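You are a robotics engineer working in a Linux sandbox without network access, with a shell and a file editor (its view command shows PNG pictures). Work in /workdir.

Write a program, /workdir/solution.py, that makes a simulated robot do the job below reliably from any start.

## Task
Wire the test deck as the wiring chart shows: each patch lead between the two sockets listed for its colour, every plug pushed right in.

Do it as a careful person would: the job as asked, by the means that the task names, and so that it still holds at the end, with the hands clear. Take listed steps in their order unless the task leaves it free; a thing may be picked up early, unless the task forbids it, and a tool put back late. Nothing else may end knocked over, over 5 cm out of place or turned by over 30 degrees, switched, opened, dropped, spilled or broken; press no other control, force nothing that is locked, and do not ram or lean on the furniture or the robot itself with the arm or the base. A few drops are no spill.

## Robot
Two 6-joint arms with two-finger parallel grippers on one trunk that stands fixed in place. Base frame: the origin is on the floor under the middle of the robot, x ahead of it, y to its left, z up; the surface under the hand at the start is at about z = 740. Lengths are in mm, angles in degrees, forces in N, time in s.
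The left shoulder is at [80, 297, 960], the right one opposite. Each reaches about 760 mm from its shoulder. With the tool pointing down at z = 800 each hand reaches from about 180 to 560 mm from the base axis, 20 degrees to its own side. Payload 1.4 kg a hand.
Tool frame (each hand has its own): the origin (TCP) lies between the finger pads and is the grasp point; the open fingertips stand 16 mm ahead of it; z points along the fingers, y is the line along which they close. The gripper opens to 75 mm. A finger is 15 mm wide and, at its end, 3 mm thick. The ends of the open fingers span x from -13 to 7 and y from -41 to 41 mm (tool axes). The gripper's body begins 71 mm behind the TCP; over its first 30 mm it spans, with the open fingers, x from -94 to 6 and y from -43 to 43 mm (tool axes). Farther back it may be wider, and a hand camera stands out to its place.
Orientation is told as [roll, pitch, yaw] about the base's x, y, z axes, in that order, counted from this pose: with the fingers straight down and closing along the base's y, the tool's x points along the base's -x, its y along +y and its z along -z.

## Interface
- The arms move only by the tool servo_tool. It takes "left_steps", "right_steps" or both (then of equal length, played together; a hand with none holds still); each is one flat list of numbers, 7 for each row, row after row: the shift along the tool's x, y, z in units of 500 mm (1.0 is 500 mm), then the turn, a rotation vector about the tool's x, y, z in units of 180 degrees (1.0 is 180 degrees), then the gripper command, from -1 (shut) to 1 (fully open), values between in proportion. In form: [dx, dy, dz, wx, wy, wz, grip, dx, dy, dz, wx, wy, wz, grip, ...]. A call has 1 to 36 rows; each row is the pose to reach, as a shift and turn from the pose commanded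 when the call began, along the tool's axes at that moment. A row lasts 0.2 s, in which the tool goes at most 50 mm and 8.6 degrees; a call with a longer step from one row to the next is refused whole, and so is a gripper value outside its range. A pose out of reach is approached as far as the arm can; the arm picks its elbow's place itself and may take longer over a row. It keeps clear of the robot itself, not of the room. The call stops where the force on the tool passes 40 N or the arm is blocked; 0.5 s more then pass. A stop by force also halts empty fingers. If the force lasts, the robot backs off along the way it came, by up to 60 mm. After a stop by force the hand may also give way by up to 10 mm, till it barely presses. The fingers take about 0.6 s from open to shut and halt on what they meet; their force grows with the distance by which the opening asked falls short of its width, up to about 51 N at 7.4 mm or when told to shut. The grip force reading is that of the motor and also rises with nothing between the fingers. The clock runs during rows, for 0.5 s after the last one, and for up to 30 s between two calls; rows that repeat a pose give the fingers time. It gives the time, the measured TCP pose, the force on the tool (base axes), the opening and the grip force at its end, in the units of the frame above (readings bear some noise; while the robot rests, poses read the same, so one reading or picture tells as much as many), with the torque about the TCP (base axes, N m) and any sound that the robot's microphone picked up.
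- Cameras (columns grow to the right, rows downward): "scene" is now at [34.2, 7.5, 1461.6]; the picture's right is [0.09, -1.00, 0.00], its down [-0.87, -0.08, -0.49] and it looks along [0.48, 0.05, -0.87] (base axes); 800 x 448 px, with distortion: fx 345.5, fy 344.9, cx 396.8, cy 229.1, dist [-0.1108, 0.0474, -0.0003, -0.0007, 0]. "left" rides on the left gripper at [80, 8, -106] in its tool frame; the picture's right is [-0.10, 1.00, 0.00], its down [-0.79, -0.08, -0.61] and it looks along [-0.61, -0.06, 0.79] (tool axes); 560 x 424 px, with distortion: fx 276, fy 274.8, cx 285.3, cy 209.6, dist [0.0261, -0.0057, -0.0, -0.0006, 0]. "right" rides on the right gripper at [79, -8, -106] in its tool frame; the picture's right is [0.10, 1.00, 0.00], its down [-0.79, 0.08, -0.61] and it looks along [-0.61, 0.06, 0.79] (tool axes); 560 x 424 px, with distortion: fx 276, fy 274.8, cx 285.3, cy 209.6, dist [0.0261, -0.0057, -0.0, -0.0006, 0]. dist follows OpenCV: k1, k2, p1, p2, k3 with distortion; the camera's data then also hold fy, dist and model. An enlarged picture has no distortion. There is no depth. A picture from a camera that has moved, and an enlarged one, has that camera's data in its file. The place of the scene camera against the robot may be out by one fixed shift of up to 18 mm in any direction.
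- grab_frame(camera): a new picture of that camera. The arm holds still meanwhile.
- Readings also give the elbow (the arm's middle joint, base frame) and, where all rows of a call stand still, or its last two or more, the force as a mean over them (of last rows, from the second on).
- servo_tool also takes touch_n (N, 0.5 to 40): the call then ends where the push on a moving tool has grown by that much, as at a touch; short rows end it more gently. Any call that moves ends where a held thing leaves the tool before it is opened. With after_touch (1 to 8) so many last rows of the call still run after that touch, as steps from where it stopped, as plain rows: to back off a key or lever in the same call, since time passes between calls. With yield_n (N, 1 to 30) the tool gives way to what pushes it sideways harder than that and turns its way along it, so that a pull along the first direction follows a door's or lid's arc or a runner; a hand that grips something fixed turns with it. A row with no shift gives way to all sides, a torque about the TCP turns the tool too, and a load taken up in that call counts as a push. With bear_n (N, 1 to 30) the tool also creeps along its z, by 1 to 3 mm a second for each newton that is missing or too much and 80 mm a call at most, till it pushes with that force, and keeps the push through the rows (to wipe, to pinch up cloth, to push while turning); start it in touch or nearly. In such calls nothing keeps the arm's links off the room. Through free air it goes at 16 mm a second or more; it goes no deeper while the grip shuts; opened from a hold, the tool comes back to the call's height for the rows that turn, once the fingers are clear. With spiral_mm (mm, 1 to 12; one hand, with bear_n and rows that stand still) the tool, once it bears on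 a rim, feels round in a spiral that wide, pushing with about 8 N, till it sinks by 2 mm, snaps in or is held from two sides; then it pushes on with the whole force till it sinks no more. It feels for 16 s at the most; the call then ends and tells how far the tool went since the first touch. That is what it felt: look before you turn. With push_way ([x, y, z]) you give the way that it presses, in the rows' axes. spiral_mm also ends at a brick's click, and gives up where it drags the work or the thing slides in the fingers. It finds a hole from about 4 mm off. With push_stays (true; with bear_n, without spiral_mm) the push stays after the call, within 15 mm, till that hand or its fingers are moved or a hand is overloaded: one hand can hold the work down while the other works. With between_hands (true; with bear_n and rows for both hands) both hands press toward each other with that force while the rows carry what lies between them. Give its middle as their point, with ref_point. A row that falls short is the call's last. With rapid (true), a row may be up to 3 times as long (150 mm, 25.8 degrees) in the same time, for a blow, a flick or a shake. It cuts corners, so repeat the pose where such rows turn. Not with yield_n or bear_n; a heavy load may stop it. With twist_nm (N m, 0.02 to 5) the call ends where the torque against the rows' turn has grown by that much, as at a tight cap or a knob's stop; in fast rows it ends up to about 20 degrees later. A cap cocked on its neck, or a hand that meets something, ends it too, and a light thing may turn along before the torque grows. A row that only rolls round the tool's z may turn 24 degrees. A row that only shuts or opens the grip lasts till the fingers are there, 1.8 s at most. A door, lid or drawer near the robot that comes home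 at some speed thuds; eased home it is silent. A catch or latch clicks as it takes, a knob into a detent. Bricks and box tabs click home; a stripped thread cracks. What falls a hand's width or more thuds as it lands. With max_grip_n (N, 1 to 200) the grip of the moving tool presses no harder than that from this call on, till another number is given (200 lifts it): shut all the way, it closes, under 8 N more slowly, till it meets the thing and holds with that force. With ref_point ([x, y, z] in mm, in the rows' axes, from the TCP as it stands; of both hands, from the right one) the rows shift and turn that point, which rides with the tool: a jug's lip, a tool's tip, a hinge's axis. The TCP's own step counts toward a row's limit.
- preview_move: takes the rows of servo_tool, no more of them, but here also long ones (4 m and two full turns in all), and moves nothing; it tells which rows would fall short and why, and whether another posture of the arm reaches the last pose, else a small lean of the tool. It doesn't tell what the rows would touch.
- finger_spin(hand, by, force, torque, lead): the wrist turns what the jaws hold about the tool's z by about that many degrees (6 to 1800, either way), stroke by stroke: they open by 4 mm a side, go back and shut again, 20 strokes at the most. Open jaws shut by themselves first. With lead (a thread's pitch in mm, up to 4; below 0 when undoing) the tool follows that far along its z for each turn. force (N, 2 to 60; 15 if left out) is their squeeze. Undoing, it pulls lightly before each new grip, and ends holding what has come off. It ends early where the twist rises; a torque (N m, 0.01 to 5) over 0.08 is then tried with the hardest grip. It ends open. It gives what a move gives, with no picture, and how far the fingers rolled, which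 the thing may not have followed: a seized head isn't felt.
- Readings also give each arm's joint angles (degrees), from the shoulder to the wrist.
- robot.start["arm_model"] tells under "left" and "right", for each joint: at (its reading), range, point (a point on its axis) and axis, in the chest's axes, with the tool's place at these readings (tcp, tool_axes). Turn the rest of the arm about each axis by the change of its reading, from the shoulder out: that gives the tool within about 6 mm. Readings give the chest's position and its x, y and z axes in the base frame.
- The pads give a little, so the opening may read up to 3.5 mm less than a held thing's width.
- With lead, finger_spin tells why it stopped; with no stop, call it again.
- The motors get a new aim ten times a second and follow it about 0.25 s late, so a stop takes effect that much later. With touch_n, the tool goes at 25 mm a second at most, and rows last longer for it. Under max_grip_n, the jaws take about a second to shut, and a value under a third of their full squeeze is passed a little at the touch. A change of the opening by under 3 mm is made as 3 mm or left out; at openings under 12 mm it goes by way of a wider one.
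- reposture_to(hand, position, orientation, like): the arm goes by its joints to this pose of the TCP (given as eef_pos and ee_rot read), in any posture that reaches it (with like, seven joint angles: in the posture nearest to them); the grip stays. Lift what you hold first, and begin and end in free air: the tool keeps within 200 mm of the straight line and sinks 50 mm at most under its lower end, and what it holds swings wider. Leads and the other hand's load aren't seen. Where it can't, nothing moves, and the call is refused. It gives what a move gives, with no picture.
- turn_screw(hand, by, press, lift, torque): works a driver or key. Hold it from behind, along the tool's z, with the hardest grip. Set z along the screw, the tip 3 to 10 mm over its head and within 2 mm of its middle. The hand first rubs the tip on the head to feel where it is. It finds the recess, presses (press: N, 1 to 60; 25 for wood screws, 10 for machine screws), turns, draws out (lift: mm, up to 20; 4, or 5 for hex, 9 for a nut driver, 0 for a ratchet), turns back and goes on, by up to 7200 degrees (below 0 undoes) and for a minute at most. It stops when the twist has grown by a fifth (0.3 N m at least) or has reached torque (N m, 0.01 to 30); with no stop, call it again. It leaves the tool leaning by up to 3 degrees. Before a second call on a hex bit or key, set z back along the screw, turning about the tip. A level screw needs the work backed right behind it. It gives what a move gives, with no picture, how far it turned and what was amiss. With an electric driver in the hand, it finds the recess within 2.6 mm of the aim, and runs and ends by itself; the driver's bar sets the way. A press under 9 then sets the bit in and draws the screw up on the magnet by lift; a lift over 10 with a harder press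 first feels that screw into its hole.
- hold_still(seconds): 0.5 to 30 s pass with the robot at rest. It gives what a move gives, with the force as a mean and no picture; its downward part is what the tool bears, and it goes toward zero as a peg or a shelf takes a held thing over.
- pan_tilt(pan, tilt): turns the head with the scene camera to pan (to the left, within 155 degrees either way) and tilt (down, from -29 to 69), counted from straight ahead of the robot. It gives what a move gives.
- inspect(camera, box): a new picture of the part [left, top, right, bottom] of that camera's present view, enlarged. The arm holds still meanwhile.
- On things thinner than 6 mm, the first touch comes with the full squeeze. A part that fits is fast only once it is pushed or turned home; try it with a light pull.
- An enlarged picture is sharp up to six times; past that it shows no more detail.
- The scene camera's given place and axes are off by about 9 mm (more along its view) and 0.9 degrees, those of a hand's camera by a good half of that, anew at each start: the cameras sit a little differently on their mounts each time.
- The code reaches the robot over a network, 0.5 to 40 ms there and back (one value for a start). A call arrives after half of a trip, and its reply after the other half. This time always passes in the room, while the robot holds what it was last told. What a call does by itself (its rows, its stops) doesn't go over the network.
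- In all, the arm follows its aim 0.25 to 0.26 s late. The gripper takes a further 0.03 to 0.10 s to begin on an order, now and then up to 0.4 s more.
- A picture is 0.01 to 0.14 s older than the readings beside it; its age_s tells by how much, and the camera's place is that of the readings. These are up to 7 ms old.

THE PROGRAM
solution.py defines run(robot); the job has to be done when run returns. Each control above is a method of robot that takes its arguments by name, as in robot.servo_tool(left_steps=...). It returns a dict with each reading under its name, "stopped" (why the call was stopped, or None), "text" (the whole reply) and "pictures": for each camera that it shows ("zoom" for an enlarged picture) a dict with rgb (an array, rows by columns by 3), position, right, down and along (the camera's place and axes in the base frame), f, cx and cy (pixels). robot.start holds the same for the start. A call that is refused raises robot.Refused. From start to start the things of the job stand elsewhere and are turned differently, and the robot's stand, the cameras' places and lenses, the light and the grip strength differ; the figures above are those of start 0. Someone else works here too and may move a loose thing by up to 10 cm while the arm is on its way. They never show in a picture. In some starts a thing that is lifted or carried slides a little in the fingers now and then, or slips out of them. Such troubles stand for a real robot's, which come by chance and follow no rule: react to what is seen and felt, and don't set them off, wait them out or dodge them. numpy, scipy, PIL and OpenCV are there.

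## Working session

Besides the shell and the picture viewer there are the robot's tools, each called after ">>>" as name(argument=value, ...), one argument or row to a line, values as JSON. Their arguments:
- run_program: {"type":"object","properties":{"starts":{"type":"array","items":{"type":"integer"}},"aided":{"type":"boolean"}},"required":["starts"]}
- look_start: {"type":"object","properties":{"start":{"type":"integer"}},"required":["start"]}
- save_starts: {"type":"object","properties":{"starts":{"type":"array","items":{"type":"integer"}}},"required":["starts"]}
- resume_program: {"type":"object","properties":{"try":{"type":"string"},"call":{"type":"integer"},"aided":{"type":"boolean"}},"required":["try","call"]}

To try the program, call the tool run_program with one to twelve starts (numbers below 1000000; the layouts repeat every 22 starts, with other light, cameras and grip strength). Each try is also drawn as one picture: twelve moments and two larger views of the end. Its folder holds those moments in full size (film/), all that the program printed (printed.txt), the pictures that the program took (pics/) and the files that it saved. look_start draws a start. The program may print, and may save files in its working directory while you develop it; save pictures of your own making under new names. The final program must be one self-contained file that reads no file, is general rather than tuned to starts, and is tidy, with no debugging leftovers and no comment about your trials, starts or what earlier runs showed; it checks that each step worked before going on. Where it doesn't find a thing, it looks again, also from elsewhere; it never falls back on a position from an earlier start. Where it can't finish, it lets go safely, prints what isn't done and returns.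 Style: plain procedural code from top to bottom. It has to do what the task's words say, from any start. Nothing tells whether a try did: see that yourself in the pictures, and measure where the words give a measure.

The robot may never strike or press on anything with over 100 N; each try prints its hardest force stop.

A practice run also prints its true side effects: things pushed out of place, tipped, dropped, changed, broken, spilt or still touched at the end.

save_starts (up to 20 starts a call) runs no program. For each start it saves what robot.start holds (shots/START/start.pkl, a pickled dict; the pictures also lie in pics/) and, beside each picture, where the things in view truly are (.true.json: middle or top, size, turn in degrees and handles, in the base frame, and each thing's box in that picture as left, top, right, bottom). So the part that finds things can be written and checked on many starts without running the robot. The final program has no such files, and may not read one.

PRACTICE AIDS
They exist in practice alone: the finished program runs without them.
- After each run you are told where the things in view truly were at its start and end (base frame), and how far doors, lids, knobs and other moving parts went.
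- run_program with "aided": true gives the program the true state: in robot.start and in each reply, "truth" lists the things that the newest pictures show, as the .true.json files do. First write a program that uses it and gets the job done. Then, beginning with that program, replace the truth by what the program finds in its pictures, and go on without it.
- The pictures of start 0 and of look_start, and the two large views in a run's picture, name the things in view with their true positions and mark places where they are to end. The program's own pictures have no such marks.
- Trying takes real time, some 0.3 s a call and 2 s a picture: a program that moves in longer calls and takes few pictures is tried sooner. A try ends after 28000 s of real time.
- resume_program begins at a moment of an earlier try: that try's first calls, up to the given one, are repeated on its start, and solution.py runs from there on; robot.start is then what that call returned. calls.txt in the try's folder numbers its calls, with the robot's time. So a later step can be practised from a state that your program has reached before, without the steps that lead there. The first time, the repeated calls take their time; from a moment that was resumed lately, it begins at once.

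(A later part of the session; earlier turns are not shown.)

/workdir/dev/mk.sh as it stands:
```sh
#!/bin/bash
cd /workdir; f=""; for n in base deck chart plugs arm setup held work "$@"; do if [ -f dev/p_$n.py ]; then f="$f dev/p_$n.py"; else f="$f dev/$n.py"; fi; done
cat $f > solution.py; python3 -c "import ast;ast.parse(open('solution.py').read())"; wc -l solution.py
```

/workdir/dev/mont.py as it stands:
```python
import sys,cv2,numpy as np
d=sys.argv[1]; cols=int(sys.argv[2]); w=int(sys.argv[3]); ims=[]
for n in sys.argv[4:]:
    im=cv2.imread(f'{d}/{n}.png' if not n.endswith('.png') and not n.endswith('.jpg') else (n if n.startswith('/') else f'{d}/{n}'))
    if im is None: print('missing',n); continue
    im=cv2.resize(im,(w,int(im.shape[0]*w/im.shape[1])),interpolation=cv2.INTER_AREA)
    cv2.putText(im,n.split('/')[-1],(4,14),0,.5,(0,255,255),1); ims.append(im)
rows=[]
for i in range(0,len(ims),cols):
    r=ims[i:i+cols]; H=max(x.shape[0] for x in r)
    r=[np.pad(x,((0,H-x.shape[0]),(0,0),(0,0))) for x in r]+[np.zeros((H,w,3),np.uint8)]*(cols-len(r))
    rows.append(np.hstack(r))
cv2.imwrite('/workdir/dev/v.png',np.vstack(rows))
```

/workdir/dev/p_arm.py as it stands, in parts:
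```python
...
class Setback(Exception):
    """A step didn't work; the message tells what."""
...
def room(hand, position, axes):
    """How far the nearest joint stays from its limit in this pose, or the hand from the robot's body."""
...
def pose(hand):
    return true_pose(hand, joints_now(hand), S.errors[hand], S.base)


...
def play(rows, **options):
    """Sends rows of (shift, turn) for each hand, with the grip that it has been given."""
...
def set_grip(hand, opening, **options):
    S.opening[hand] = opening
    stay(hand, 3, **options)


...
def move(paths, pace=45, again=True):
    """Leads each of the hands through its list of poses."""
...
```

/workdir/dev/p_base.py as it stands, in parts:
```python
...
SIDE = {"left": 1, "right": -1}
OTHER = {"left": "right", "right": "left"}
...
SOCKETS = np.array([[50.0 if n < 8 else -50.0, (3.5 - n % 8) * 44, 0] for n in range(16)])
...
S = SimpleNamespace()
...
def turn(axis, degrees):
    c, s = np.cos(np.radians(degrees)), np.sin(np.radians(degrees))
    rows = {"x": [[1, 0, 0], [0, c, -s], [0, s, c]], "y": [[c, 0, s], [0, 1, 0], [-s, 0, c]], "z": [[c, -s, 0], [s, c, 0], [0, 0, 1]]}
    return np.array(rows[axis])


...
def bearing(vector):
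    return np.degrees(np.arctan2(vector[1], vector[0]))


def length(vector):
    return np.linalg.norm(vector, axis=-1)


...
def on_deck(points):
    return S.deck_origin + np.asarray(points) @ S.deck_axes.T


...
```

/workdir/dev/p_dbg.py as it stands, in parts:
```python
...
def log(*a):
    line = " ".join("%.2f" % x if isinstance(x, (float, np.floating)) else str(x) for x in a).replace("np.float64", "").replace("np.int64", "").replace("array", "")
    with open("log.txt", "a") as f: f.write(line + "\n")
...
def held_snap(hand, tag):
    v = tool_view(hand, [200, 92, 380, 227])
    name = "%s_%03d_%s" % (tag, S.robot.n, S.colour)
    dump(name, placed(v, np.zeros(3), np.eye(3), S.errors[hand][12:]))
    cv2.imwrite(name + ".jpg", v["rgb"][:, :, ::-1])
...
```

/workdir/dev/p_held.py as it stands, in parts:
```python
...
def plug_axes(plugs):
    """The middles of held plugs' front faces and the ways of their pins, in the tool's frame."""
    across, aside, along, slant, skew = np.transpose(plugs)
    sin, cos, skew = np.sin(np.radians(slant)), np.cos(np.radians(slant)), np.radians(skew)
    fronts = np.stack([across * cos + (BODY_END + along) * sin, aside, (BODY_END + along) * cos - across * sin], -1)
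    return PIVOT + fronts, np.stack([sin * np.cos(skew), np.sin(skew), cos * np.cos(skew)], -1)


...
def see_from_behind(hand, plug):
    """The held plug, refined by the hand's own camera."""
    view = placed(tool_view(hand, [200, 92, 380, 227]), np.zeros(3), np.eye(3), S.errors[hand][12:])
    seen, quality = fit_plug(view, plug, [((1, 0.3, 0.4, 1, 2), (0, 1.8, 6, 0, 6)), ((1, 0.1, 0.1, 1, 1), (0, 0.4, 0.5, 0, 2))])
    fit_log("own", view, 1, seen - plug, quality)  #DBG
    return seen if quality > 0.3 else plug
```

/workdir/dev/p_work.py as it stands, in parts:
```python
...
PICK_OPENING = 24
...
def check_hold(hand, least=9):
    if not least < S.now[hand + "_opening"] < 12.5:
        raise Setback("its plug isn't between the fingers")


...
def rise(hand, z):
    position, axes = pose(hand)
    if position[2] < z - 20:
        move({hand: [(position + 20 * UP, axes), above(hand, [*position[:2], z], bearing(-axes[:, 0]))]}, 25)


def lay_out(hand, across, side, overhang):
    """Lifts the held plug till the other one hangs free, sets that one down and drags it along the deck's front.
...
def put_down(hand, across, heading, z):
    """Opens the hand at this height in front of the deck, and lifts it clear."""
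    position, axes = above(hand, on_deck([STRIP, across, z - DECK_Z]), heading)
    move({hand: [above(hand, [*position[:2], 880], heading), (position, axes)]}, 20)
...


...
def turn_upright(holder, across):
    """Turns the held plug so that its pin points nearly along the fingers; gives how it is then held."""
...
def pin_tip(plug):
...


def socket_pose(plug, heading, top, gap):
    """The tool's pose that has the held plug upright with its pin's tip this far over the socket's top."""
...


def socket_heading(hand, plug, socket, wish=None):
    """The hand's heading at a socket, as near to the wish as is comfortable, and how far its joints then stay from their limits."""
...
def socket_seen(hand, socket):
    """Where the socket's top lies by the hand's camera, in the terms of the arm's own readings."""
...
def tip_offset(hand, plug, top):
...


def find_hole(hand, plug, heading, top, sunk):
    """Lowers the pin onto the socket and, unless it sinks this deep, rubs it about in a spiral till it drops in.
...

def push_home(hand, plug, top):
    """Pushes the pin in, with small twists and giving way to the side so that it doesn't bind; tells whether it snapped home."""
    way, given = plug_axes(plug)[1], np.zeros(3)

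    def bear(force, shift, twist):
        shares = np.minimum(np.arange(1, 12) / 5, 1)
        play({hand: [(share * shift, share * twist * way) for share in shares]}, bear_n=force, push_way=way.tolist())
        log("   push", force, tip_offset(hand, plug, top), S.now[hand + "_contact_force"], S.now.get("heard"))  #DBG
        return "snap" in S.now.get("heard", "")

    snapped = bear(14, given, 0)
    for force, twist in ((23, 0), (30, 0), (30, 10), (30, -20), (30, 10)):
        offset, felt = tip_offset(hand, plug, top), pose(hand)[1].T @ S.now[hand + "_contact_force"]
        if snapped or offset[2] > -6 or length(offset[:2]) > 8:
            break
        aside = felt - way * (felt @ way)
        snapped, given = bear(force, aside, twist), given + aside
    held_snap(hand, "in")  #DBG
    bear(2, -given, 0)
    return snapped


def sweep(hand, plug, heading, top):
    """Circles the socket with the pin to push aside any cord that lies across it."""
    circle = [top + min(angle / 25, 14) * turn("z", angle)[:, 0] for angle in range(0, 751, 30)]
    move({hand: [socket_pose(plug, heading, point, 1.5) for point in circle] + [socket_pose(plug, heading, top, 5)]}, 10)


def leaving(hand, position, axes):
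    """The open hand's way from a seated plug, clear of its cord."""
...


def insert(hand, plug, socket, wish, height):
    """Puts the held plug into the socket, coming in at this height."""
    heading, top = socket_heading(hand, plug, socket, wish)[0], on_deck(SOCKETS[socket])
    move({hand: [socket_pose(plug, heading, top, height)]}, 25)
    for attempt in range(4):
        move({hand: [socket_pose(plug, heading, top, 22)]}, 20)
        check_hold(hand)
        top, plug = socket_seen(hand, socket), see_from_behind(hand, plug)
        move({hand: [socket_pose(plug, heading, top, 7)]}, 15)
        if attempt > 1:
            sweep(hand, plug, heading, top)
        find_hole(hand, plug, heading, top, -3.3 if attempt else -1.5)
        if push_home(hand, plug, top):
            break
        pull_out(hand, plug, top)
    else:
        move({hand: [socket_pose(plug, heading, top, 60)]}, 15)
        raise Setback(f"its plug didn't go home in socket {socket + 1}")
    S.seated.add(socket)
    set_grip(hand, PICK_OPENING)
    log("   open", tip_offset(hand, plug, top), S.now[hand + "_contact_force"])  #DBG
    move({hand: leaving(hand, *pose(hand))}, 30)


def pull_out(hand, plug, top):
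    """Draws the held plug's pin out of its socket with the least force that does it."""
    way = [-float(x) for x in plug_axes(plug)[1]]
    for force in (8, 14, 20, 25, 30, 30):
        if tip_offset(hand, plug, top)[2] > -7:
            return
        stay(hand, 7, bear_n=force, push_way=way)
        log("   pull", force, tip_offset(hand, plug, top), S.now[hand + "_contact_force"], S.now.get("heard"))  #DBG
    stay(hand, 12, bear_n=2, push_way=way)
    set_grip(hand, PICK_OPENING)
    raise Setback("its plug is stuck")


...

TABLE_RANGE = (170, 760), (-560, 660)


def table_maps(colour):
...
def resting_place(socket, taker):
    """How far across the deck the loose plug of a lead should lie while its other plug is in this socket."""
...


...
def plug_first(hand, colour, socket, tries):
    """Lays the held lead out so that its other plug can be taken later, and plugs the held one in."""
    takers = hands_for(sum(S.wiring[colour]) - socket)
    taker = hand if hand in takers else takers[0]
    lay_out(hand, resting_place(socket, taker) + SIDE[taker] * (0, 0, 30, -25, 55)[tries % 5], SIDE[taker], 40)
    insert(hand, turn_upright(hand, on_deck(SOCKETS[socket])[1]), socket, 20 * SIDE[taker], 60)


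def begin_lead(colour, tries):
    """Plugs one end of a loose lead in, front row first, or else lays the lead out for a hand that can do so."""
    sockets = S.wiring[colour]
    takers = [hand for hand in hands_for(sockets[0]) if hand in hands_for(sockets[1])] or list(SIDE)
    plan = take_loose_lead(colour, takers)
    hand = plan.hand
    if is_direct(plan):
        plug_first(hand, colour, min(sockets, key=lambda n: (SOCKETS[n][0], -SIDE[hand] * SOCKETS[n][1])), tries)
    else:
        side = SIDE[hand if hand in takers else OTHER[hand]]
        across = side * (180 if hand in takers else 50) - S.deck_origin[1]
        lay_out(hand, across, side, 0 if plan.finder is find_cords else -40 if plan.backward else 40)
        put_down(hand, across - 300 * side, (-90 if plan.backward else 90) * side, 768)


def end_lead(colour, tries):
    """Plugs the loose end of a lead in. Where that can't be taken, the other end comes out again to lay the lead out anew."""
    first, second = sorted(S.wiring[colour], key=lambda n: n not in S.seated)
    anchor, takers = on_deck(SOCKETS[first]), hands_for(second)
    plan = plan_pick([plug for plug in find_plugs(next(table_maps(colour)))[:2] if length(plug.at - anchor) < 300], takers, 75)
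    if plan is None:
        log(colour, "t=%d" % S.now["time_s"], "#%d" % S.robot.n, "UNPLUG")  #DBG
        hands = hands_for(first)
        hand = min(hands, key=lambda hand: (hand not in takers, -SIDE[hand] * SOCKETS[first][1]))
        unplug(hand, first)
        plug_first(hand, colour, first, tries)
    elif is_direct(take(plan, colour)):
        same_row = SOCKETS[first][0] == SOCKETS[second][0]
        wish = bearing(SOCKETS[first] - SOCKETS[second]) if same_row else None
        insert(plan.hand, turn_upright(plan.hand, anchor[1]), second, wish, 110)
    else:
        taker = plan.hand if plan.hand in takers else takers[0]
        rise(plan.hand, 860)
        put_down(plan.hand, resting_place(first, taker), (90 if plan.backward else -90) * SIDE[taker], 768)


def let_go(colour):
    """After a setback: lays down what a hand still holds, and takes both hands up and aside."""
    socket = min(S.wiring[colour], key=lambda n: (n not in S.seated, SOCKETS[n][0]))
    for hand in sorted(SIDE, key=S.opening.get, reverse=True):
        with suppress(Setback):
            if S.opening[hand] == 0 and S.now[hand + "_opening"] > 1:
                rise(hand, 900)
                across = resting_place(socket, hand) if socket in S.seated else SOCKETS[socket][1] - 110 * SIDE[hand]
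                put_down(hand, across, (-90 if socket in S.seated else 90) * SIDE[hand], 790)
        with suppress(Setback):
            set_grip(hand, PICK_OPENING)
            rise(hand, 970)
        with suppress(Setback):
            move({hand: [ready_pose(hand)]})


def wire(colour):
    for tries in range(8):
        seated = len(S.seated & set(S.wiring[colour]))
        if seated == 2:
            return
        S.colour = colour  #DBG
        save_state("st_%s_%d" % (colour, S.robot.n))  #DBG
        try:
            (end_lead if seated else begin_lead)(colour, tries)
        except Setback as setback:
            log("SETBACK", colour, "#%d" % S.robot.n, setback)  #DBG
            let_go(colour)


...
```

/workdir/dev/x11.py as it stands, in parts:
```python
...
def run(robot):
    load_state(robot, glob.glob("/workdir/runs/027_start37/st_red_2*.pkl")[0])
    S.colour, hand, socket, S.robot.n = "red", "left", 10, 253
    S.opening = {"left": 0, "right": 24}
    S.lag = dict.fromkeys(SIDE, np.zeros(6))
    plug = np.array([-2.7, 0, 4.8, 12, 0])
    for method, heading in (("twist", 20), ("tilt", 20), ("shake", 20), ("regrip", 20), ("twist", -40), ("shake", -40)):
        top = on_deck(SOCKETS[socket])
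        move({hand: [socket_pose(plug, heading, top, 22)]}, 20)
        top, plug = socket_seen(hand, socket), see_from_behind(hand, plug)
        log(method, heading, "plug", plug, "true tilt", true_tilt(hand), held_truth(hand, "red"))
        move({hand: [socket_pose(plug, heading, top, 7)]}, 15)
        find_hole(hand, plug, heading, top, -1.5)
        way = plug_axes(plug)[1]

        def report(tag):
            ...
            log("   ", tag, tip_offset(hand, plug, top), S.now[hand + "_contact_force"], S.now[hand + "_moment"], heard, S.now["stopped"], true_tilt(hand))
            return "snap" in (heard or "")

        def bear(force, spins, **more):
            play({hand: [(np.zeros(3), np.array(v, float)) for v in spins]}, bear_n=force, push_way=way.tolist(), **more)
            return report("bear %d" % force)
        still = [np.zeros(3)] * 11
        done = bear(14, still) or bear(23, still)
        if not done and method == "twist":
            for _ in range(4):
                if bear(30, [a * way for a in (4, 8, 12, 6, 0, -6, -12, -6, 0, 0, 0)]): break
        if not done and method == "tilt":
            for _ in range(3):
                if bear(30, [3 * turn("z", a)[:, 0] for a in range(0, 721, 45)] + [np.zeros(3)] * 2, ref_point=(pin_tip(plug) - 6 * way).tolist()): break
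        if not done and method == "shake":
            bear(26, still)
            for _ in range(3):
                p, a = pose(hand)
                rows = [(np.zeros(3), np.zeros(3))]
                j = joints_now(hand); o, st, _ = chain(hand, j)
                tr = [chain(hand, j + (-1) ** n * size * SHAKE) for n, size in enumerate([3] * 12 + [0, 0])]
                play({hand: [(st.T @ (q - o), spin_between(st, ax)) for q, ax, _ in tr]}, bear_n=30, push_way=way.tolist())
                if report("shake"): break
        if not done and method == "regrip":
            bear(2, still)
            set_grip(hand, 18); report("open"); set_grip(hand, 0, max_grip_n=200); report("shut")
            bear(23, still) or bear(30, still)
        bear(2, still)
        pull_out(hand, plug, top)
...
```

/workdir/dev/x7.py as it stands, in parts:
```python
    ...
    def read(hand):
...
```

```bash
cd /workdir && grep -v "pull\|socket\|own\|aim" runs/029_start37/log.txt | cut -c1-170
```

```text
twist 20 plug [-2.7  0.2  5.1 12.   2. ] true tilt (([-1.9, -0.7]), 812.0) [(([-15.4,  -0.7,  19.3]), (14.048282599617814))]
   in [ 0.1  0.6 -3.6] [0.7, -0.2, 1.6]
    bear 14 [  0.    0.2 -10.8] [-1.7, 2.3, 14.0] [0.22, 0.03, 0.03] None None (([-2.8, -1. ]), 788.0)
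    bear 23 [  0.    0.3 -13.3] [-2.5, 4.2, 22.7] [0.39, 0.11, 0.02] None None (([-2.8, -1. ]), 786.0)
    bear 30 [  0.3  -0.4 -18.8] [-4.8, 3.5, 28.9] [0.56, 0.04, 0.11] snap None (([-1.9, -0.6]), 781.0)
    bear 2 [  0.4  -0.  -15.6] [1.0, -0.8, 4.6] [0.19, 0.09, -0.02] None None (([-1.9, -0.6]), 781.0)
tilt 20 plug [-2.7  0.4  5.  12.   2. ] true tilt (([-1.9, -0.6]), 823.0) [(([-14.2,  -1.6,  19.8]), (14.091556138556394))]
   in [ 0.1  0.6 -3.5] [0.3, -0.6, 1.1]
    bear 14 [ -0.3  -0.1 -11.6] [-1.9, 2.3, 14.2] [0.22, 0.04, 0.0] None None (([-2.8, -1. ]), 787.0)
    bear 23 [ -0.1  -0.3 -15.7] [-3.7, 3.9, 21.5] [0.41, 0.09, 0.03] None None (([-1.9, -0.6]), 784.0)
    bear 30 [  0.5  -0.  -20.8] [-5.2, 5.6, 30.4] [0.52, -0.05, 0.08] snap None (([-0.9, -0.3]), 781.0)
    bear 2 [  0.6  -0.1 -17. ] [-0.3, -0.3, 5.3] [0.21, -0.01, -0.05] None None (([-1.9, -0.6]), 781.0)
shake 20 plug [-2.7  0.4  4.9 12.   2. ] true tilt (([-2.8, -1.1]), 826.0) [(([-15.9,  -1.1,  18.9]), (15.242507367339863))]
   in [ 0.9  0.5 -4.2] [0.9, -0.8, 1.5]
    bear 14 [  0.7   0.8 -11.7] [-2.2, 1.3, 13.6] [0.22, 0.06, 0.01] None None (([-2.8, -1.1]), 787.0)
    bear 23 [  0.5   0.5 -16.3] [-2.8, 3.7, 21.2] [0.43, 0.0, 0.06] None None (([-1.9, -0.7]), 784.0)
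    bear 26 [  0.8   0.5 -17. ] [-4.1, 4.1, 26.3] [0.5, 0.01, 0.0] None None (([-1.9, -0.7]), 783.0)
    shake [  0.6   1.8 -22.2] [-5.5, 5.0, 30.0] [0.46, -0.06, 0.04] snap None (([-1.9, -0.6]), 781.0)
    bear 2 [  1.6   1.  -16.7] [0.2, 0.2, 4.7] [0.26, -0.05, -0.02] None None (([-1.9, -0.6]), 781.0)
regrip 20 plug [-2.7  0.2  4.  12.   3. ] true tilt (([-1.9, -0.7]), 822.0) [(([-13.5,  -2. ,  18.1]), (13.102874701441877))]
   in [-0.   0.1 -3.7] [1.5, -1.1, 0.9]
    bear 14 [ -0.2  -0.1 -10.3] [-2.9, 2.4, 14.6] [0.26, -0.01, 0.03] None None (([-3.7, -1.4]), 788.0)
    bear 23 [  0.3  -0.  -12.4] [-4.2, 3.9, 23.8] [0.4, -0.03, 0.05] None None (([-3.8, -1.3]), 787.0)
    bear 2 [  0.2  -0.2 -10.4] [0.0, 0.0, 4.5] [0.24, 0.03, -0.04] None None (([-3.8, -1.3]), 787.0)
    open [ -0.5   0.4 -11.8] [-0.5, -0.5, 1.4] [0.03, -0.01, -0.05] None None (([-0.9, -0.3]), 787.0)
    shut [ -0.5  -0.4 -11.8] [0.6, 0.2, 2.7] [0.12, 0.02, -0.03] None None (([-2.8, -1. ]), 787.0)
    bear 23 [ -0.3  -0.7 -14.4] [-4.1, 4.4, 22.4] [0.43, 0.03, 0.05] None None (([-2.8, -1. ]), 787.0)
    bear 30 [ -1.2   0.  -17.5] [-5.8, 4.4, 30.3] [0.51, 0.04, 0.04] None None (([-2.9, -0.9]), 786.0)
    bear 2 [ -0.2  -0.3 -12.6] [0.0, -0.8, 4.5] [0.17, 0.03, -0.05] None None (([-2.9, -0.9]), 786.0)
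twist -40 plug [-2.7 -0.8  3.3 12.   4. ] true tilt (([-2.3,  1.9]), 826.0) [(([-11.5,   7.9,  15.6]), (15.859101777556052))]
   in [ 0.2 -0.2 -4.3] [-0.5, -0.7, 1.1]
    bear 14 [ -0.2  -0.9 -11.2] [-1.8, 2.0, 14.1] [0.14, -0.12, 0.01] None None (([-3. ,  2.6]), 788.0)
    bear 23 [ -0.3  -1.2 -12.2] [-4.7, 3.7, 23.0] [0.25, -0.09, 0.02] None None (([-3. ,  2.6]), 788.0)
    bear 30 [  0.4  -1.2 -15.2] [-6.8, 5.5, 29.4] [0.37, -0.28, 0.09] None None (([-2.3,  2. ]), 787.0)
    bear 30 [  0.2  -1.2 -17.5] [-7.6, 6.6, 29.4] [0.25, -0.42, 0.02] None None (([-2.2,  2. ]), 785.0)
    bear 30 [ -0.   -0.8 -19.6] [-6.5, 5.5, 29.8] [0.38, -0.37, 0.05] None None (([-1.5,  1.3]), 784.0)
    bear 30 [  0.   -1.  -21.1] [-5.5, 4.1, 29.2] [0.38, -0.3, 0.02] snap None (([-1.5,  1.3]), 782.0)
    bear 2 [  0.6  -1.1 -17.4] [-0.8, -0.7, 3.6] [0.3, -0.38, 0.01] None None (([-1.5,  1.4]), 781.0)
shake -40 plug [-2.7 -0.9  3.  12.   4. ] true tilt (([-3. ,  2.7]), 827.0) [(([-11.7,   9.6,  15. ]), (17.08100227108464))]
   in [ 1.2  1.3 -4.3] [0.5, -1.8, -0.1]
    bear 14 [  1.3  -0.  -11.7] [-2.4, 2.4, 12.7] [0.15, -0.03, 0.03] None None (([-2.2,  2. ]), 788.0)
    bear 23 [  1.1  -0.1 -13. ] [-4.8, 3.7, 22.9] [0.23, -0.1, -0.01] None None (([-2.2,  2. ]), 788.0)
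    bear 26 [  1.   -0.3 -13.3] [-5.3, 5.1, 26.0] [0.31, -0.19, 0.01] None None (([-2.2,  2. ]), 787.0)
    shake [  0.8   0.7 -16.7] [-6.9, 6.2, 29.4] [0.29, -0.26, 0.01] None None (([-2.2,  2.1]), 787.0)
    shake [  1.    0.7 -17.4] [-6.8, 5.9, 29.6] [0.38, -0.28, -0.01] None None (([-2.2,  2.1]), 786.0)
    shake [  0.8   0.5 -18.1] [-6.4, 6.6, 30.2] [0.31, -0.33, 0.01] None None (([-2.1,  2.1]), 786.0)
    bear 2 [  2.3   0.1 -12.4] [-1.7, -0.3, 4.8] [0.25, -0.31, -0.02] None None (([-2.1,  2.1]), 786.0)
```

```bash
cd /workdir && python3 - <<'EOF'
s=open('dev/x11.py').read()
s=s.replace('(("twist", 20), ("tilt", 20), ("shake", 20), ("regrip", 20), ("twist", -40), ("shake", -40))','(("tilt", -40), ("both", -40), ("big", -40), ("lean", -40), ("both", 50), ("big", 50), ("lean", 50))')
s=s.replace("plug = np.array([-2.7, 0, 4.8, 12, 0])","plug = np.array([-2.7, 0, 4.8, 10.5, 0])")
a=s.index('        if not done and method == "twist"'); b=s.index("        bear(2, still)\n        pull_out")
s=s[:a]+'''        ref = (pin_tip(plug) - 6 * way).tolist()
        for _ in range(0 if done else 4):
            ang = np.arange(0, 721, 45)
            size = {"tilt": 3, "both": 3, "big": 5, "lean": 2}[method]
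            twist = 0 if method in ("tilt", "big") else 10
            spins = [size * turn("z", a)[:, 0] + twist * np.sin(np.radians(a / 2)) * way for a in ang] + [np.zeros(3)] * 2
            if method == "lean":
                felt = pose(hand)[1].T @ S.now[hand + "_contact_force"]; aside = felt - way * (felt @ way)
                play({hand: [(min(1, (n + 1) / 5) * aside, v) for n, v in enumerate(spins)]}, bear_n=30, push_way=way.tolist(), ref_point=ref)
                if report("lean"): break
            elif bear(30, spins, ref_point=ref): break
'''+s[b:]
open('dev/x11.py','w').write(s)
EOF
dev/mk.sh dbg x11
```

```text
1435 solution.py
```

>>> resume_program(
  try="027_start37",
  call=253,
  aided=true,
)

```text
start 37: the program ran to its end; ended at 660 s after 150 calls; force stops 1, the hardest at 46 N; side effects: pc red lead b is still touched; picture: runs/030_start37/film.png
truly, at the start (base frame, mm): blue patch lead middle [334.0, 343.0, 743.0]; blue banana plug middle [240.0, 375.0, 746.0], turned -94.0 degrees; blue banana plug middle [236.0, 324.0, 746.0], turned -94.0 degrees; red patch lead middle [350.0, 216.0, 743.0]; red banana plug middle [264.0, 265.0, 746.0], turned -104.0 degrees; red banana plug middle [251.0, 215.0, 746.0], turned -104.0 degrees; white patch lead middle [430.0, -316.0, 742.0]; white banana plug middle [360.0, -310.0, 746.0], turned -81.0 degrees; white banana plug middle [368.0, -361.0, 746.0], turned -81.0 degrees; yellow patch lead middle [375.0, -444.0, 743.0]; yellow banana plug middle [286.0, -399.0, 746.0], turned -102.0 degrees; yellow banana plug middle [275.0, -449.0, 746.0], turned -102.0 degrees; purple patch lead middle [678.0, 280.0, 743.0]; purple banana plug middle [607.0, 349.0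, 746.0], turned -119.0 degrees; purple banana plug middle [581.0, 304.0, 746.0], turned -119.0 degrees; black patch lead middle [570.0, 185.0, 743.0]
truly, at the end (base frame, mm): blue patch lead middle [334.0, 343.0, 743.0]; blue banana plug middle [240.0, 375.0, 746.0], turned -94.0 degrees; blue banana plug middle [236.0, 324.0, 746.0], turned -94.0 degrees; red patch lead middle [339.0, 82.0, 802.0]; red banana plug middle [239.0, 91.0, 751.0], turned 116.0 degrees; red banana plug middle [297.0, 48.0, 801.0], turned -26.0 degrees; white patch lead middle [430.0, -316.0, 742.0]; white banana plug middle [360.0, -310.0, 746.0], turned -81.0 degrees; white banana plug middle [368.0, -361.0, 746.0], turned -81.0 degrees; yellow patch lead middle [375.0, -444.0, 743.0]; yellow banana plug middle [286.0, -399.0, 746.0], turned -102.0 degrees; yellow banana plug middle [275.0, -449.0, 746.0], turned -102.0 degrees; purple patch lead middle [426.0, -109.0, 806.0]; purple banana plug middle [425.0, -145.0, 781.0], turned -122.0 degrees; purple banana plug middle [425.0, -13.0, 781.0], turned 25.0 degrees; black patch lead middle [570.0, 185.0, 743.0]
```

```bash
cd /workdir && grep -v "pull\|socket\|own\|aim\|bear 14\|bear 2 " runs/030_start37/log.txt | cut -c1-150 | sed 's/None//g'
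```

```text
tilt -40 plug [-2.7 -0.9  6.7 10.5  2. ] true tilt (([-1.5,  1.3]), 815.0) [(([-10.7,  10.6,  18.7]), (12.389454596641777))]
   in [ 0.9  0.5 -3.8] [1.0, -1.3, 0.1]
    bear 23 [  0.8  -0.5 -19.8] [-5.1, 4.3, 24.0] [0.22, -0.07, -0.01] snap  (([-0.8,  0.6]), 781.0)
both -40 plug [-2.7 -0.6  6.3 10.5  3. ] true tilt (([-1.5,  1.3]), 827.0) [(([-10.6,   7.9,  18.1]), (13.686141924879621))]
   in [ 0.7 -1.  -4.3] [0.4, -1.2, -0.4]
    bear 23 [  0.2  -1.6 -15.1] [-2.4, 2.8, 22.9] [0.24, -0.03, -0.01]   (([-1.5,  1.3]), 785.0)
    bear 30 [ -0.9  -2.3 -22.3] [-5.6, 6.3, 29.5] [0.22, -0.26, 0.04] snap  (([-1.5,  1.3]), 781.0)
big -40 plug [-2.7 -0.9  6.1 10.5  3. ] true tilt (([-2.3,  2. ]), 828.0) [(([-10.6,   8.6,  16.8]), (14.726960075618281))]
   in [ 1.4 -0.2 -4.8] [1.2, -2.1, 0.0]
    bear 23 [  0.7  -1.5 -15.8] [-4.3, 3.6, 22.5] [0.24, -0.08, -0.01]   (([-1.5,  1.3]), 785.0)
    bear 30 [  0.8  -2.  -24.7] [-7.0, 6.4, 29.8] [0.14, -0.55, -0.05] snap  (([-1.7,  1. ]), 781.0)
lean -40 plug [-2.7 -0.8  4.1 10.5  3. ] true tilt (([-2.6,  1.4]), 829.0) [(([-10.4,   7.7,  14.5]), (14.141356949387504))]
   in [-0.3  0.1 -2.2] [1.2, -0.9, 2.1]
    bear 23 [-0.1  0.3 -4.4] [-2.8, 2.3, 23.2] [0.17, 0.05, 0.01]   (([-1.7,  1. ]), 797.0)
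    lean [  9.5 -12.4 -10.3] [-0.4, -0.6, 3.2] [-0.12, -0.14, 0.07]  stopped in row 8 (left hand): the force on the tool passed its limit at 46 N 
    lean [  8.9 -12.9 -13.9] [-7.5, 7.0, 29.8] [0.17, -0.04, 0.14]   (([-12.5,   7.9]), 792.0)
    lean [  8.  -12.3 -15.7] [-8.4, 8.2, 29.5] [0.13, -0.28, 0.07]   (([-9.3,  5.7]), 792.0)
    lean [  6.3 -10.8 -18.8] [-7.9, 8.0, 28.5] [0.18, -0.34, 0.01]   (([-4.3,  2.5]), 789.0)
both 50 plug [-2.7 -0.2  5.  10.5  2. ] true tilt (([ -4.9, -10.9]), 832.0) [(([-8.3, -6.8, 10.3]), (21.978600300942862))]
   in [ 0.4  4.7 -6.4] [1.0, -0.6, -0.6]
    bear 23 [ -0.6  -0.1 -11.6] [-3.7, 4.5, 22.7] [0.17, 0.12, 0.01]   (([ -5.1, -10.8]), 797.0)
    bear 30 [ -0.8  -1.3 -15.7] [-5.0, 7.5, 28.8] [0.15, 0.12, 0.0]   (([ -5.1, -10.8]), 797.0)
    bear 30 [  0.5  -3.7 -16. ] [-4.8, 6.7, 28.6] [0.15, 0.18, 0.02]   (([ -5.5, -11.7]), 797.0)
    bear 30 [  2.4  -6.4 -16.4] [-4.8, 6.4, 29.5] [0.16, 0.17, 0.01]   (([ -5.9, -12.5]), 797.0)
    bear 30 [  3.6  -9.2 -16.3] [-4.1, 6.5, 28.1] [0.12, 0.23, -0.01]   (([ -5.9, -12.5]), 796.0)
big 50 plug [-2.7 -0.3  4.7 10.5  0. ] true tilt (([ -4.9, -10.9]), 832.0) [(([-8.3, -6.5, 10.4]), (22.36039165193829))]
   in [ 1.4  4.8 -7.1] [0.0, -0.2, -0.3]
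    bear 23 [  0.5   0.  -11.8] [-2.5, 3.5, 22.1] [0.15, 0.2, -0.03]   (([ -5.1, -10.8]), 797.0)
    bear 30 [ -0.4  -0.6 -15.9] [-3.5, 4.9, 29.4] [0.17, 0.14, -0.04]   (([ -5.7, -11.6]), 797.0)
    bear 30 [  0.2  -1.8 -16.1] [-3.8, 6.3, 28.6] [0.12, 0.19, -0.06]   (([ -5.7, -11.6]), 797.0)
    bear 30 [  1.3  -3.  -16.7] [-3.8, 6.3, 28.7] [0.18, 0.17, -0.01]   (([ -6.1, -12.4]), 796.0)
    bear 30 [  2.   -4.5 -16.8] [-4.6, 5.1, 29.8] [0.14, 0.18, -0.05]   (([ -6.1, -12.4]), 796.0)
lean 50 plug [-2.7 -0.5  4.7 10.5  0. ] true tilt (([ -5.1, -10.8]), 833.0) [(([-8.1, -5.9,  9.5]), (22.476802679132167))]
   in [ 0.1  6.6 -8.5] [0.8, -0.7, -0.6]
    bear 23 [ -2.1   0.9 -11.9] [-4.1, 4.3, 21.2] [0.16, 0.17, -0.03]   (([ -5.7, -11.6]), 797.0)
    lean [ -3.2  -0.6 -16.7] [-4.1, 5.5, 28.7] [0.13, 0.18, -0.03]   (([ -6.1, -12.4]), 796.0)
    lean [ -2.   -2.9 -17.1] [-4.8, 5.7, 29.2] [0.1, 0.14, -0.01]   (([ -6.6, -13.3]), 796.0)
    lean [ -1.   -5.1 -17. ] [-3.8, 5.3, 29.2] [0.12, 0.13, 0.0]   (([ -6.6, -13.3]), 796.0)
    lean [  0.1  -7.  -17.2] [-5.3, 6.7, 30.2] [0.07, 0.12, 0.0]   (([ -7. , -14.2]), 796.0)
```

```bash
cd /workdir && grep -A14 '^#1255 ' runs/027_start39/trace.txt | grep -v miss | cut -c1-250; sed -n '/^orange t=.* #1303/,/open/p' runs/027_start39/log.txt | grep "aim\|in \|feel\|push" | cut -c1-100; python3 dev/mont.py runs/027_start39 2 800 $(cd runs/027_start39; ls f_0272* f_0813* f_0845* f_1246* f_1373* o_14*)
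```

```text
#1255 t2149.0 r3307 r n2 pick p[ 588.  -173.1  766. ] e[ -0.2 -11.4  10. ] F[-3.6  0.3  0.3] op23.9 gf0   
#1256 t2151.5 r3308 r n10 settle p[ 591.9 -171.4  769.9] e[ -0.  -12.1   9.9] F[-6.8 -1.6  0.8] op23.9 gf0   
      settle [ 1.  -0.7 -0.9]
#1257 t2153.7 r3309 r n8 pick p[ 594.8 -171.5  760.3] e[ -0.2 -12.5   9.9] F[-6.   0.1  0.9] op23.9 gf0   
#1258 t2155.0 r3310 r n3 set_grip p[ 595.8 -171.6  761.5] e[ -0.2 -12.7   9.8] F[-3.9 -1.   0.4] op10.6 gf59 {'max_grip_n': 200}  
#1259 t2156.1 r3312 r n3 pick p[ 588.8 -172.   789.4] e[ -0.1 -11.4  10. ] F[-1.6 -0.2 -0.7] op12.0 gf0   
#1260 t2156.7 r3313 r n6 rise p[ 590.7 -171.5  797.1] e[ -0.1 -11.8  10. ] F[-1.8 -0.1 -1. ] op0.0 gf45  stopped in row 1 (right hand): the held thing left the tool; the commanded pose is now the measured one 
#1261 t2157.8 r3313 l n3 set_grip p[333.6 392.6 985. ] e[ 0.6 -0.3  0.2] F[ 0.2 -0.2 -0.4] op23.7 gf0   
#1262 t2158.8 r3314 l n2 let_go p[330.5 390.8 979.1] e[0.1 0.4 0.1] F[ 1.6 -0.3  0.5] op23.7 gf0   
#1263 t2160.1 r3314 r n3 set_grip p[ 590.5 -172.1  796.7] e[ -0.1 -11.7   9.9] F[-3.2 -1.2 -1. ] op23.9 gf0   
#1264 t2162.4 r3315 r n9 rise p[ 591.  -172.9  967.2] e[  2.  -29.7   9.7] F[4.1 0.5 1.3] op23.9 gf0   
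   pin 2.50 [ 1.2 -1.7  0. ]
   aim [-0.2 -1.1  4.6] 20 -33.15
   in [-0.4  2.4 -1.6] [0.1, -0.7, 1.7]
   push 14 [-0.6  2.7 -3. ] [-1.0, -0.2, 14.0] None
   push 2 [-0.7  2.5 -1.8] [0.0, -0.2, 4.8] None
   aim [0.5 0.8 4.3] 20 -33.39
   in [-1.8  1.4 -1.9] [1.6, -0.3, 2.4]
   feel [-1.8  0.5 -2.4] [-1.5, 0.4, 3.7]
   feel [-2.1 -2.5 -2. ] [-1.5, 0.6, 1.6]
   push 14 [-1.  -3.5 -3.8] [-1.4, 1.0, 13.8] None
   push 2 [-0.8 -3.3 -2.6] [-0.7, 0.8, 5.0] None
   aim [-0.4 -0.1  3.2] 20 -33.18
   in [-0.1  1.7 -2. ] [1.9, -2.2, 1.9]
   feel [ 0.6 -1.2 -5.6] [0.6, 0.5, 0.8]
   push 14 [  0.9  -0.8 -14.5] [-2.4, 1.7, 13.5] None
   push 23 [  0.9  -0.7 -21.2] [-5.1, 2.8, 22.8] snap
   push 2 [  0.4  -1.1 -18.4] [0.1, 0.6, 4.9] Nonels: cannot access 'f_0845*': No such file or directory
ls: cannot access 'f_1246*': No such file or directory
```

View /workdir/dev/v.png

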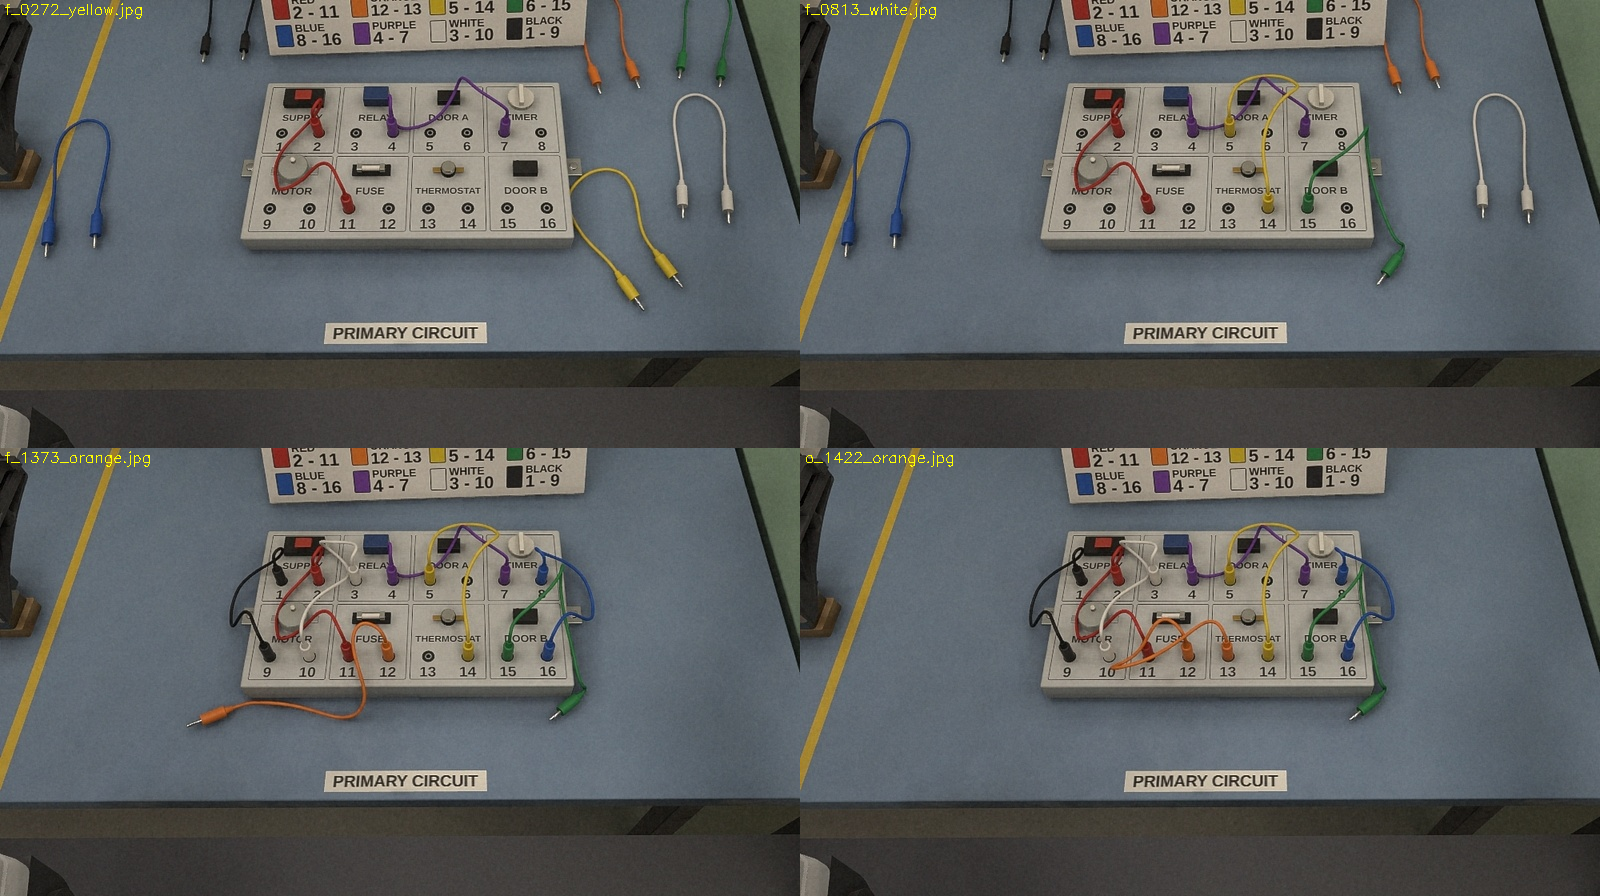

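```bash
cd /workdir && python3 - <<'EOF'
s=open('dev/p_work.py').read()
def between(a,b,new):
    global s
    i=s.index(a); j=s.index(b,i); s=s[:i]+new+s[j:]
between("def push_home","def sweep",'''def push_home(hand, plug, top):
    """Pushes the pin in, rocking and twisting it where it binds; tells whether it snapped home."""
    way = plug_axes(plug)[1]
    still = np.zeros((11, 3))
    rocking = [4 * turn("z", 4 * angle)[:, 0] + 10 * np.sin(np.radians(2 * angle)) * way for angle in np.linspace(0, 180, 17)] + [*still[:2]]

    def bear(force, turns):
        play({hand: [(np.zeros(3), angle) for angle in turns]}, bear_n=force, push_way=way.tolist(), ref_point=(pin_tip(plug) - 6 * way).tolist())
        log("   push", force, tip_offset(hand, plug, top), S.now[hand + "_contact_force"], S.now.get("heard"))  #DBG
        return "snap" in S.now.get("heard", "")

    snapped = bear(14, still)
    for force, turns in [(23, still)] + [(30, rocking)] * 3:
        offset = tip_offset(hand, plug, top)
        if snapped or offset[2] > -7 or length(offset[:2]) > 8:
            break
        snapped = bear(force, turns)
    held_snap(hand, "in")  #DBG
    return bear(2, still) or snapped


''')
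s=s.replace("min(angle / 25, 14)","min(angle / 20, 18)")
between("def insert","def pull_out",'''def insert(hand, plug, socket, wish, height, clear):
    """Puts the held plug into the socket, coming in at this height, and sweeping it clear if told to; tells whether it went home."""
    heading, top = socket_heading(hand, plug, socket, wish)[0], on_deck(SOCKETS[socket])
    height = max(gap for gap in range(22, height + 1, 10) if gap == 22 or room(hand, *socket_pose(plug, heading, top, gap)) > 3)
    move({hand: [socket_pose(plug, heading, top, height)]}, 25)
    for sunk in (-1.5, -3.3):
        move({hand: [socket_pose(plug, heading, top, 22)]}, 20)
        check_hold(hand)
        top, plug = socket_seen(hand, socket), see_from_behind(hand, plug)
        move({hand: [socket_pose(plug, heading, top, 7)]}, 15)
        if clear:
            sweep(hand, plug, heading, top)
        find_hole(hand, plug, heading, top, sunk)
        if push_home(hand, plug, top):
            return True
        if tip_offset(hand, plug, top)[2] < -7:
            pull_out(hand, plug, top)
            break
    move({hand: [socket_pose(plug, heading, top, max(height, 40))]}, 15)
    return False


def plug_in(hand, socket, across, wish, height):
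    """Turns the held plug upright, plugs it in and lets go. Each new attempt comes with the hand, and so the cord, turned otherwise."""
    for attempt, heading in enumerate((wish, -50 * np.sign(wish), 90 * np.sign(wish))):
        if insert(hand, turn_upright(hand, across), socket, heading, height, attempt > 0):
            S.seated.add(socket)
            set_grip(hand, PICK_OPENING)
            log("   open", S.now[hand + "_contact_force"])  #DBG
            move({hand: leaving(hand, *pose(hand))}, 30)
            return
    raise Setback(f"its plug didn't go home in socket {socket + 1}")


''')
s=s.replace('''    insert(hand, turn_upright(hand, on_deck(SOCKETS[socket])[1]), socket, 20 * SIDE[taker], 60)
''','''    rear = SOCKETS[socket][0] > 0
    plug_in(hand, socket, on_deck(SOCKETS[socket])[1], (70 if rear else 20) * SIDE[taker], 22 if rear and not S.seated else 62)


def lay_down(hand, taker, overhang):
    """Lays the held lead along the deck's front so that the taker can take its hanging plug."""
    side = SIDE[taker]
    across = side * (180 if hand == taker else 50) - S.deck_origin[1]
    lay_out(hand, across, side, overhang)
    put_down(hand, across - 300 * side, (-90 if overhang < 0 else 90) * side, 768)
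''')
between("        side = SIDE[hand if hand in takers else OTHER[hand]]","\n\ndef end_lead",'''        lay_down(hand, hand if hand in takers else OTHER[hand], 0 if plan.finder is find_cords else -40 if plan.backward else 40)
''')
between("        same_row = SOCKETS[first][0]","    else:\n        taker = plan.hand",'''        toward = bearing(SOCKETS[first] * [1, 1.1, 1] - SOCKETS[second])
        plug_in(plan.hand, second, anchor[1], np.clip(toward, -60, 60), 112)
''')
between("    socket = min(S.wiring[colour], key=lambda n: (n not in S.seated, SOCKETS[n][0]))","        with suppress(Setback):\n            set_grip(hand, PICK_OPENING)",'''    anchors = S.seated & set(S.wiring[colour])
    for hand in sorted(SIDE, key=S.opening.get, reverse=True):
        with suppress(Setback):
            if S.opening[hand] == 0 and S.now[hand + "_opening"] > 1:
                if anchors:
                    rise(hand, 900)
                    put_down(hand, resting_place(min(anchors), hand), -90 * SIDE[hand], 785)
                else:
                    lay_down(hand, hand, 20)
''')
s=s.replace('''    for tries in range(8):
        seated = len(S.seated & set(S.wiring[colour]))
        if seated == 2:''','''    for tries in range(8):
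        seated = len(S.seated & set(S.wiring[colour]))
        if seated == 2 or S.now["time_s"] > TIME_LIMIT:''')
s=s.replace("TABLE_RANGE = (170, 760), (-560, 660)\n","TABLE_RANGE = (170, 760), (-560, 660)\nTIME_LIMIT = 9000\n")
open('dev/p_work.py','w').write(s)
EOF
dev/mk.sh dbg run && python3 dev/names.py | grep -v "unused local"; sed -n '/^def plug_first/,/^def wire/p' dev/p_work.py
```

```text
1431 solution.py
unused globals ['LOG', 'held_log', 'load_state', 'run']
{'truth': {'Store'}}
def plug_first(hand, colour, socket, tries):
    """Lays the held lead out so that its other plug can be taken later, and plugs the held one in."""
    takers = hands_for(sum(S.wiring[colour]) - socket)
    taker = hand if hand in takers else takers[0]
    lay_out(hand, resting_place(socket, taker) + SIDE[taker] * (0, 0, 30, -25, 55)[tries % 5], SIDE[taker], 40)
    rear = SOCKETS[socket][0] > 0
    plug_in(hand, socket, on_deck(SOCKETS[socket])[1], (70 if rear else 20) * SIDE[taker], 22 if rear and not S.seated else 62)


def lay_down(hand, taker, overhang):
    """Lays the held lead along the deck's front so that the taker can take its hanging plug."""
    side = SIDE[taker]
    across = side * (180 if hand == taker else 50) - S.deck_origin[1]
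    lay_out(hand, across, side, overhang)
    put_down(hand, across - 300 * side, (-90 if overhang < 0 else 90) * side, 768)


def begin_lead(colour, tries):
    """Plugs one end of a loose lead in, front row first, or else lays the lead out for a hand that can do so."""
    sockets = S.wiring[colour]
    takers = [hand for hand in hands_for(sockets[0]) if hand in hands_for(sockets[1])] or list(SIDE)
    plan = take_loose_lead(colour, takers)
    hand = plan.hand
    if is_direct(plan):
        plug_first(hand, colour, min(sockets, key=lambda n: (SOCKETS[n][0], -SIDE[hand] * SOCKETS[n][1])), tries)
    else:
        lay_down(hand, hand if hand in takers else OTHER[hand], 0 if plan.finder is find_cords else -40 if plan.backward else 40)


def end_lead(colour, tries):
    """Plugs the loose end of a lead in. Where that can't be taken, the other end comes out again to lay the lead out anew."""
    first, second = sorted(S.wiring[colour], key=lambda n: n not in S.seated)
    anchor, takers = on_deck(SOCKETS[first]), hands_for(second)
    plan = plan_pick([plug for plug in find_plugs(next(table_maps(colour)))[:2] if length(plug.at - anchor) < 300], takers, 75)
    if plan is None:
        log(colour, "t=%d" % S.now["time_s"], "#%d" % S.robot.n, "UNPLUG")  #DBG
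        hands = hands_for(first)
        hand = min(hands, key=lambda hand: (hand not in takers, -SIDE[hand] * SOCKETS[first][1]))
        unplug(hand, first)
        plug_first(hand, colour, first, tries)
    elif is_direct(take(plan, colour)):
        toward = bearing(SOCKETS[first] * [1, 1.1, 1] - SOCKETS[second])
        plug_in(plan.hand, second, anchor[1], np.clip(toward, -60, 60), 112)
    else:
        taker = plan.hand if plan.hand in takers else takers[0]
        rise(plan.hand, 860)
        put_down(plan.hand, resting_place(first, taker), (90 if plan.backward else -90) * SIDE[taker], 768)


def let_go(colour):
    """After a setback: lays down what a hand still holds, and takes both hands up and aside."""
    anchors = S.seated & set(S.wiring[colour])
    for hand in sorted(SIDE, key=S.opening.get, reverse=True):
        with suppress(Setback):
            if S.opening[hand] == 0 and S.now[hand + "_opening"] > 1:
                if anchors:
                    rise(hand, 900)
                    put_down(hand, resting_place(min(anchors), hand), -90 * SIDE[hand], 785)
                else:
                    lay_down(hand, hand, 20)
        with suppress(Setback):
            set_grip(hand, PICK_OPENING)
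            rise(hand, 970)
        with suppress(Setback):
            move({hand: [ready_pose(hand)]})


def wire(colour):
```

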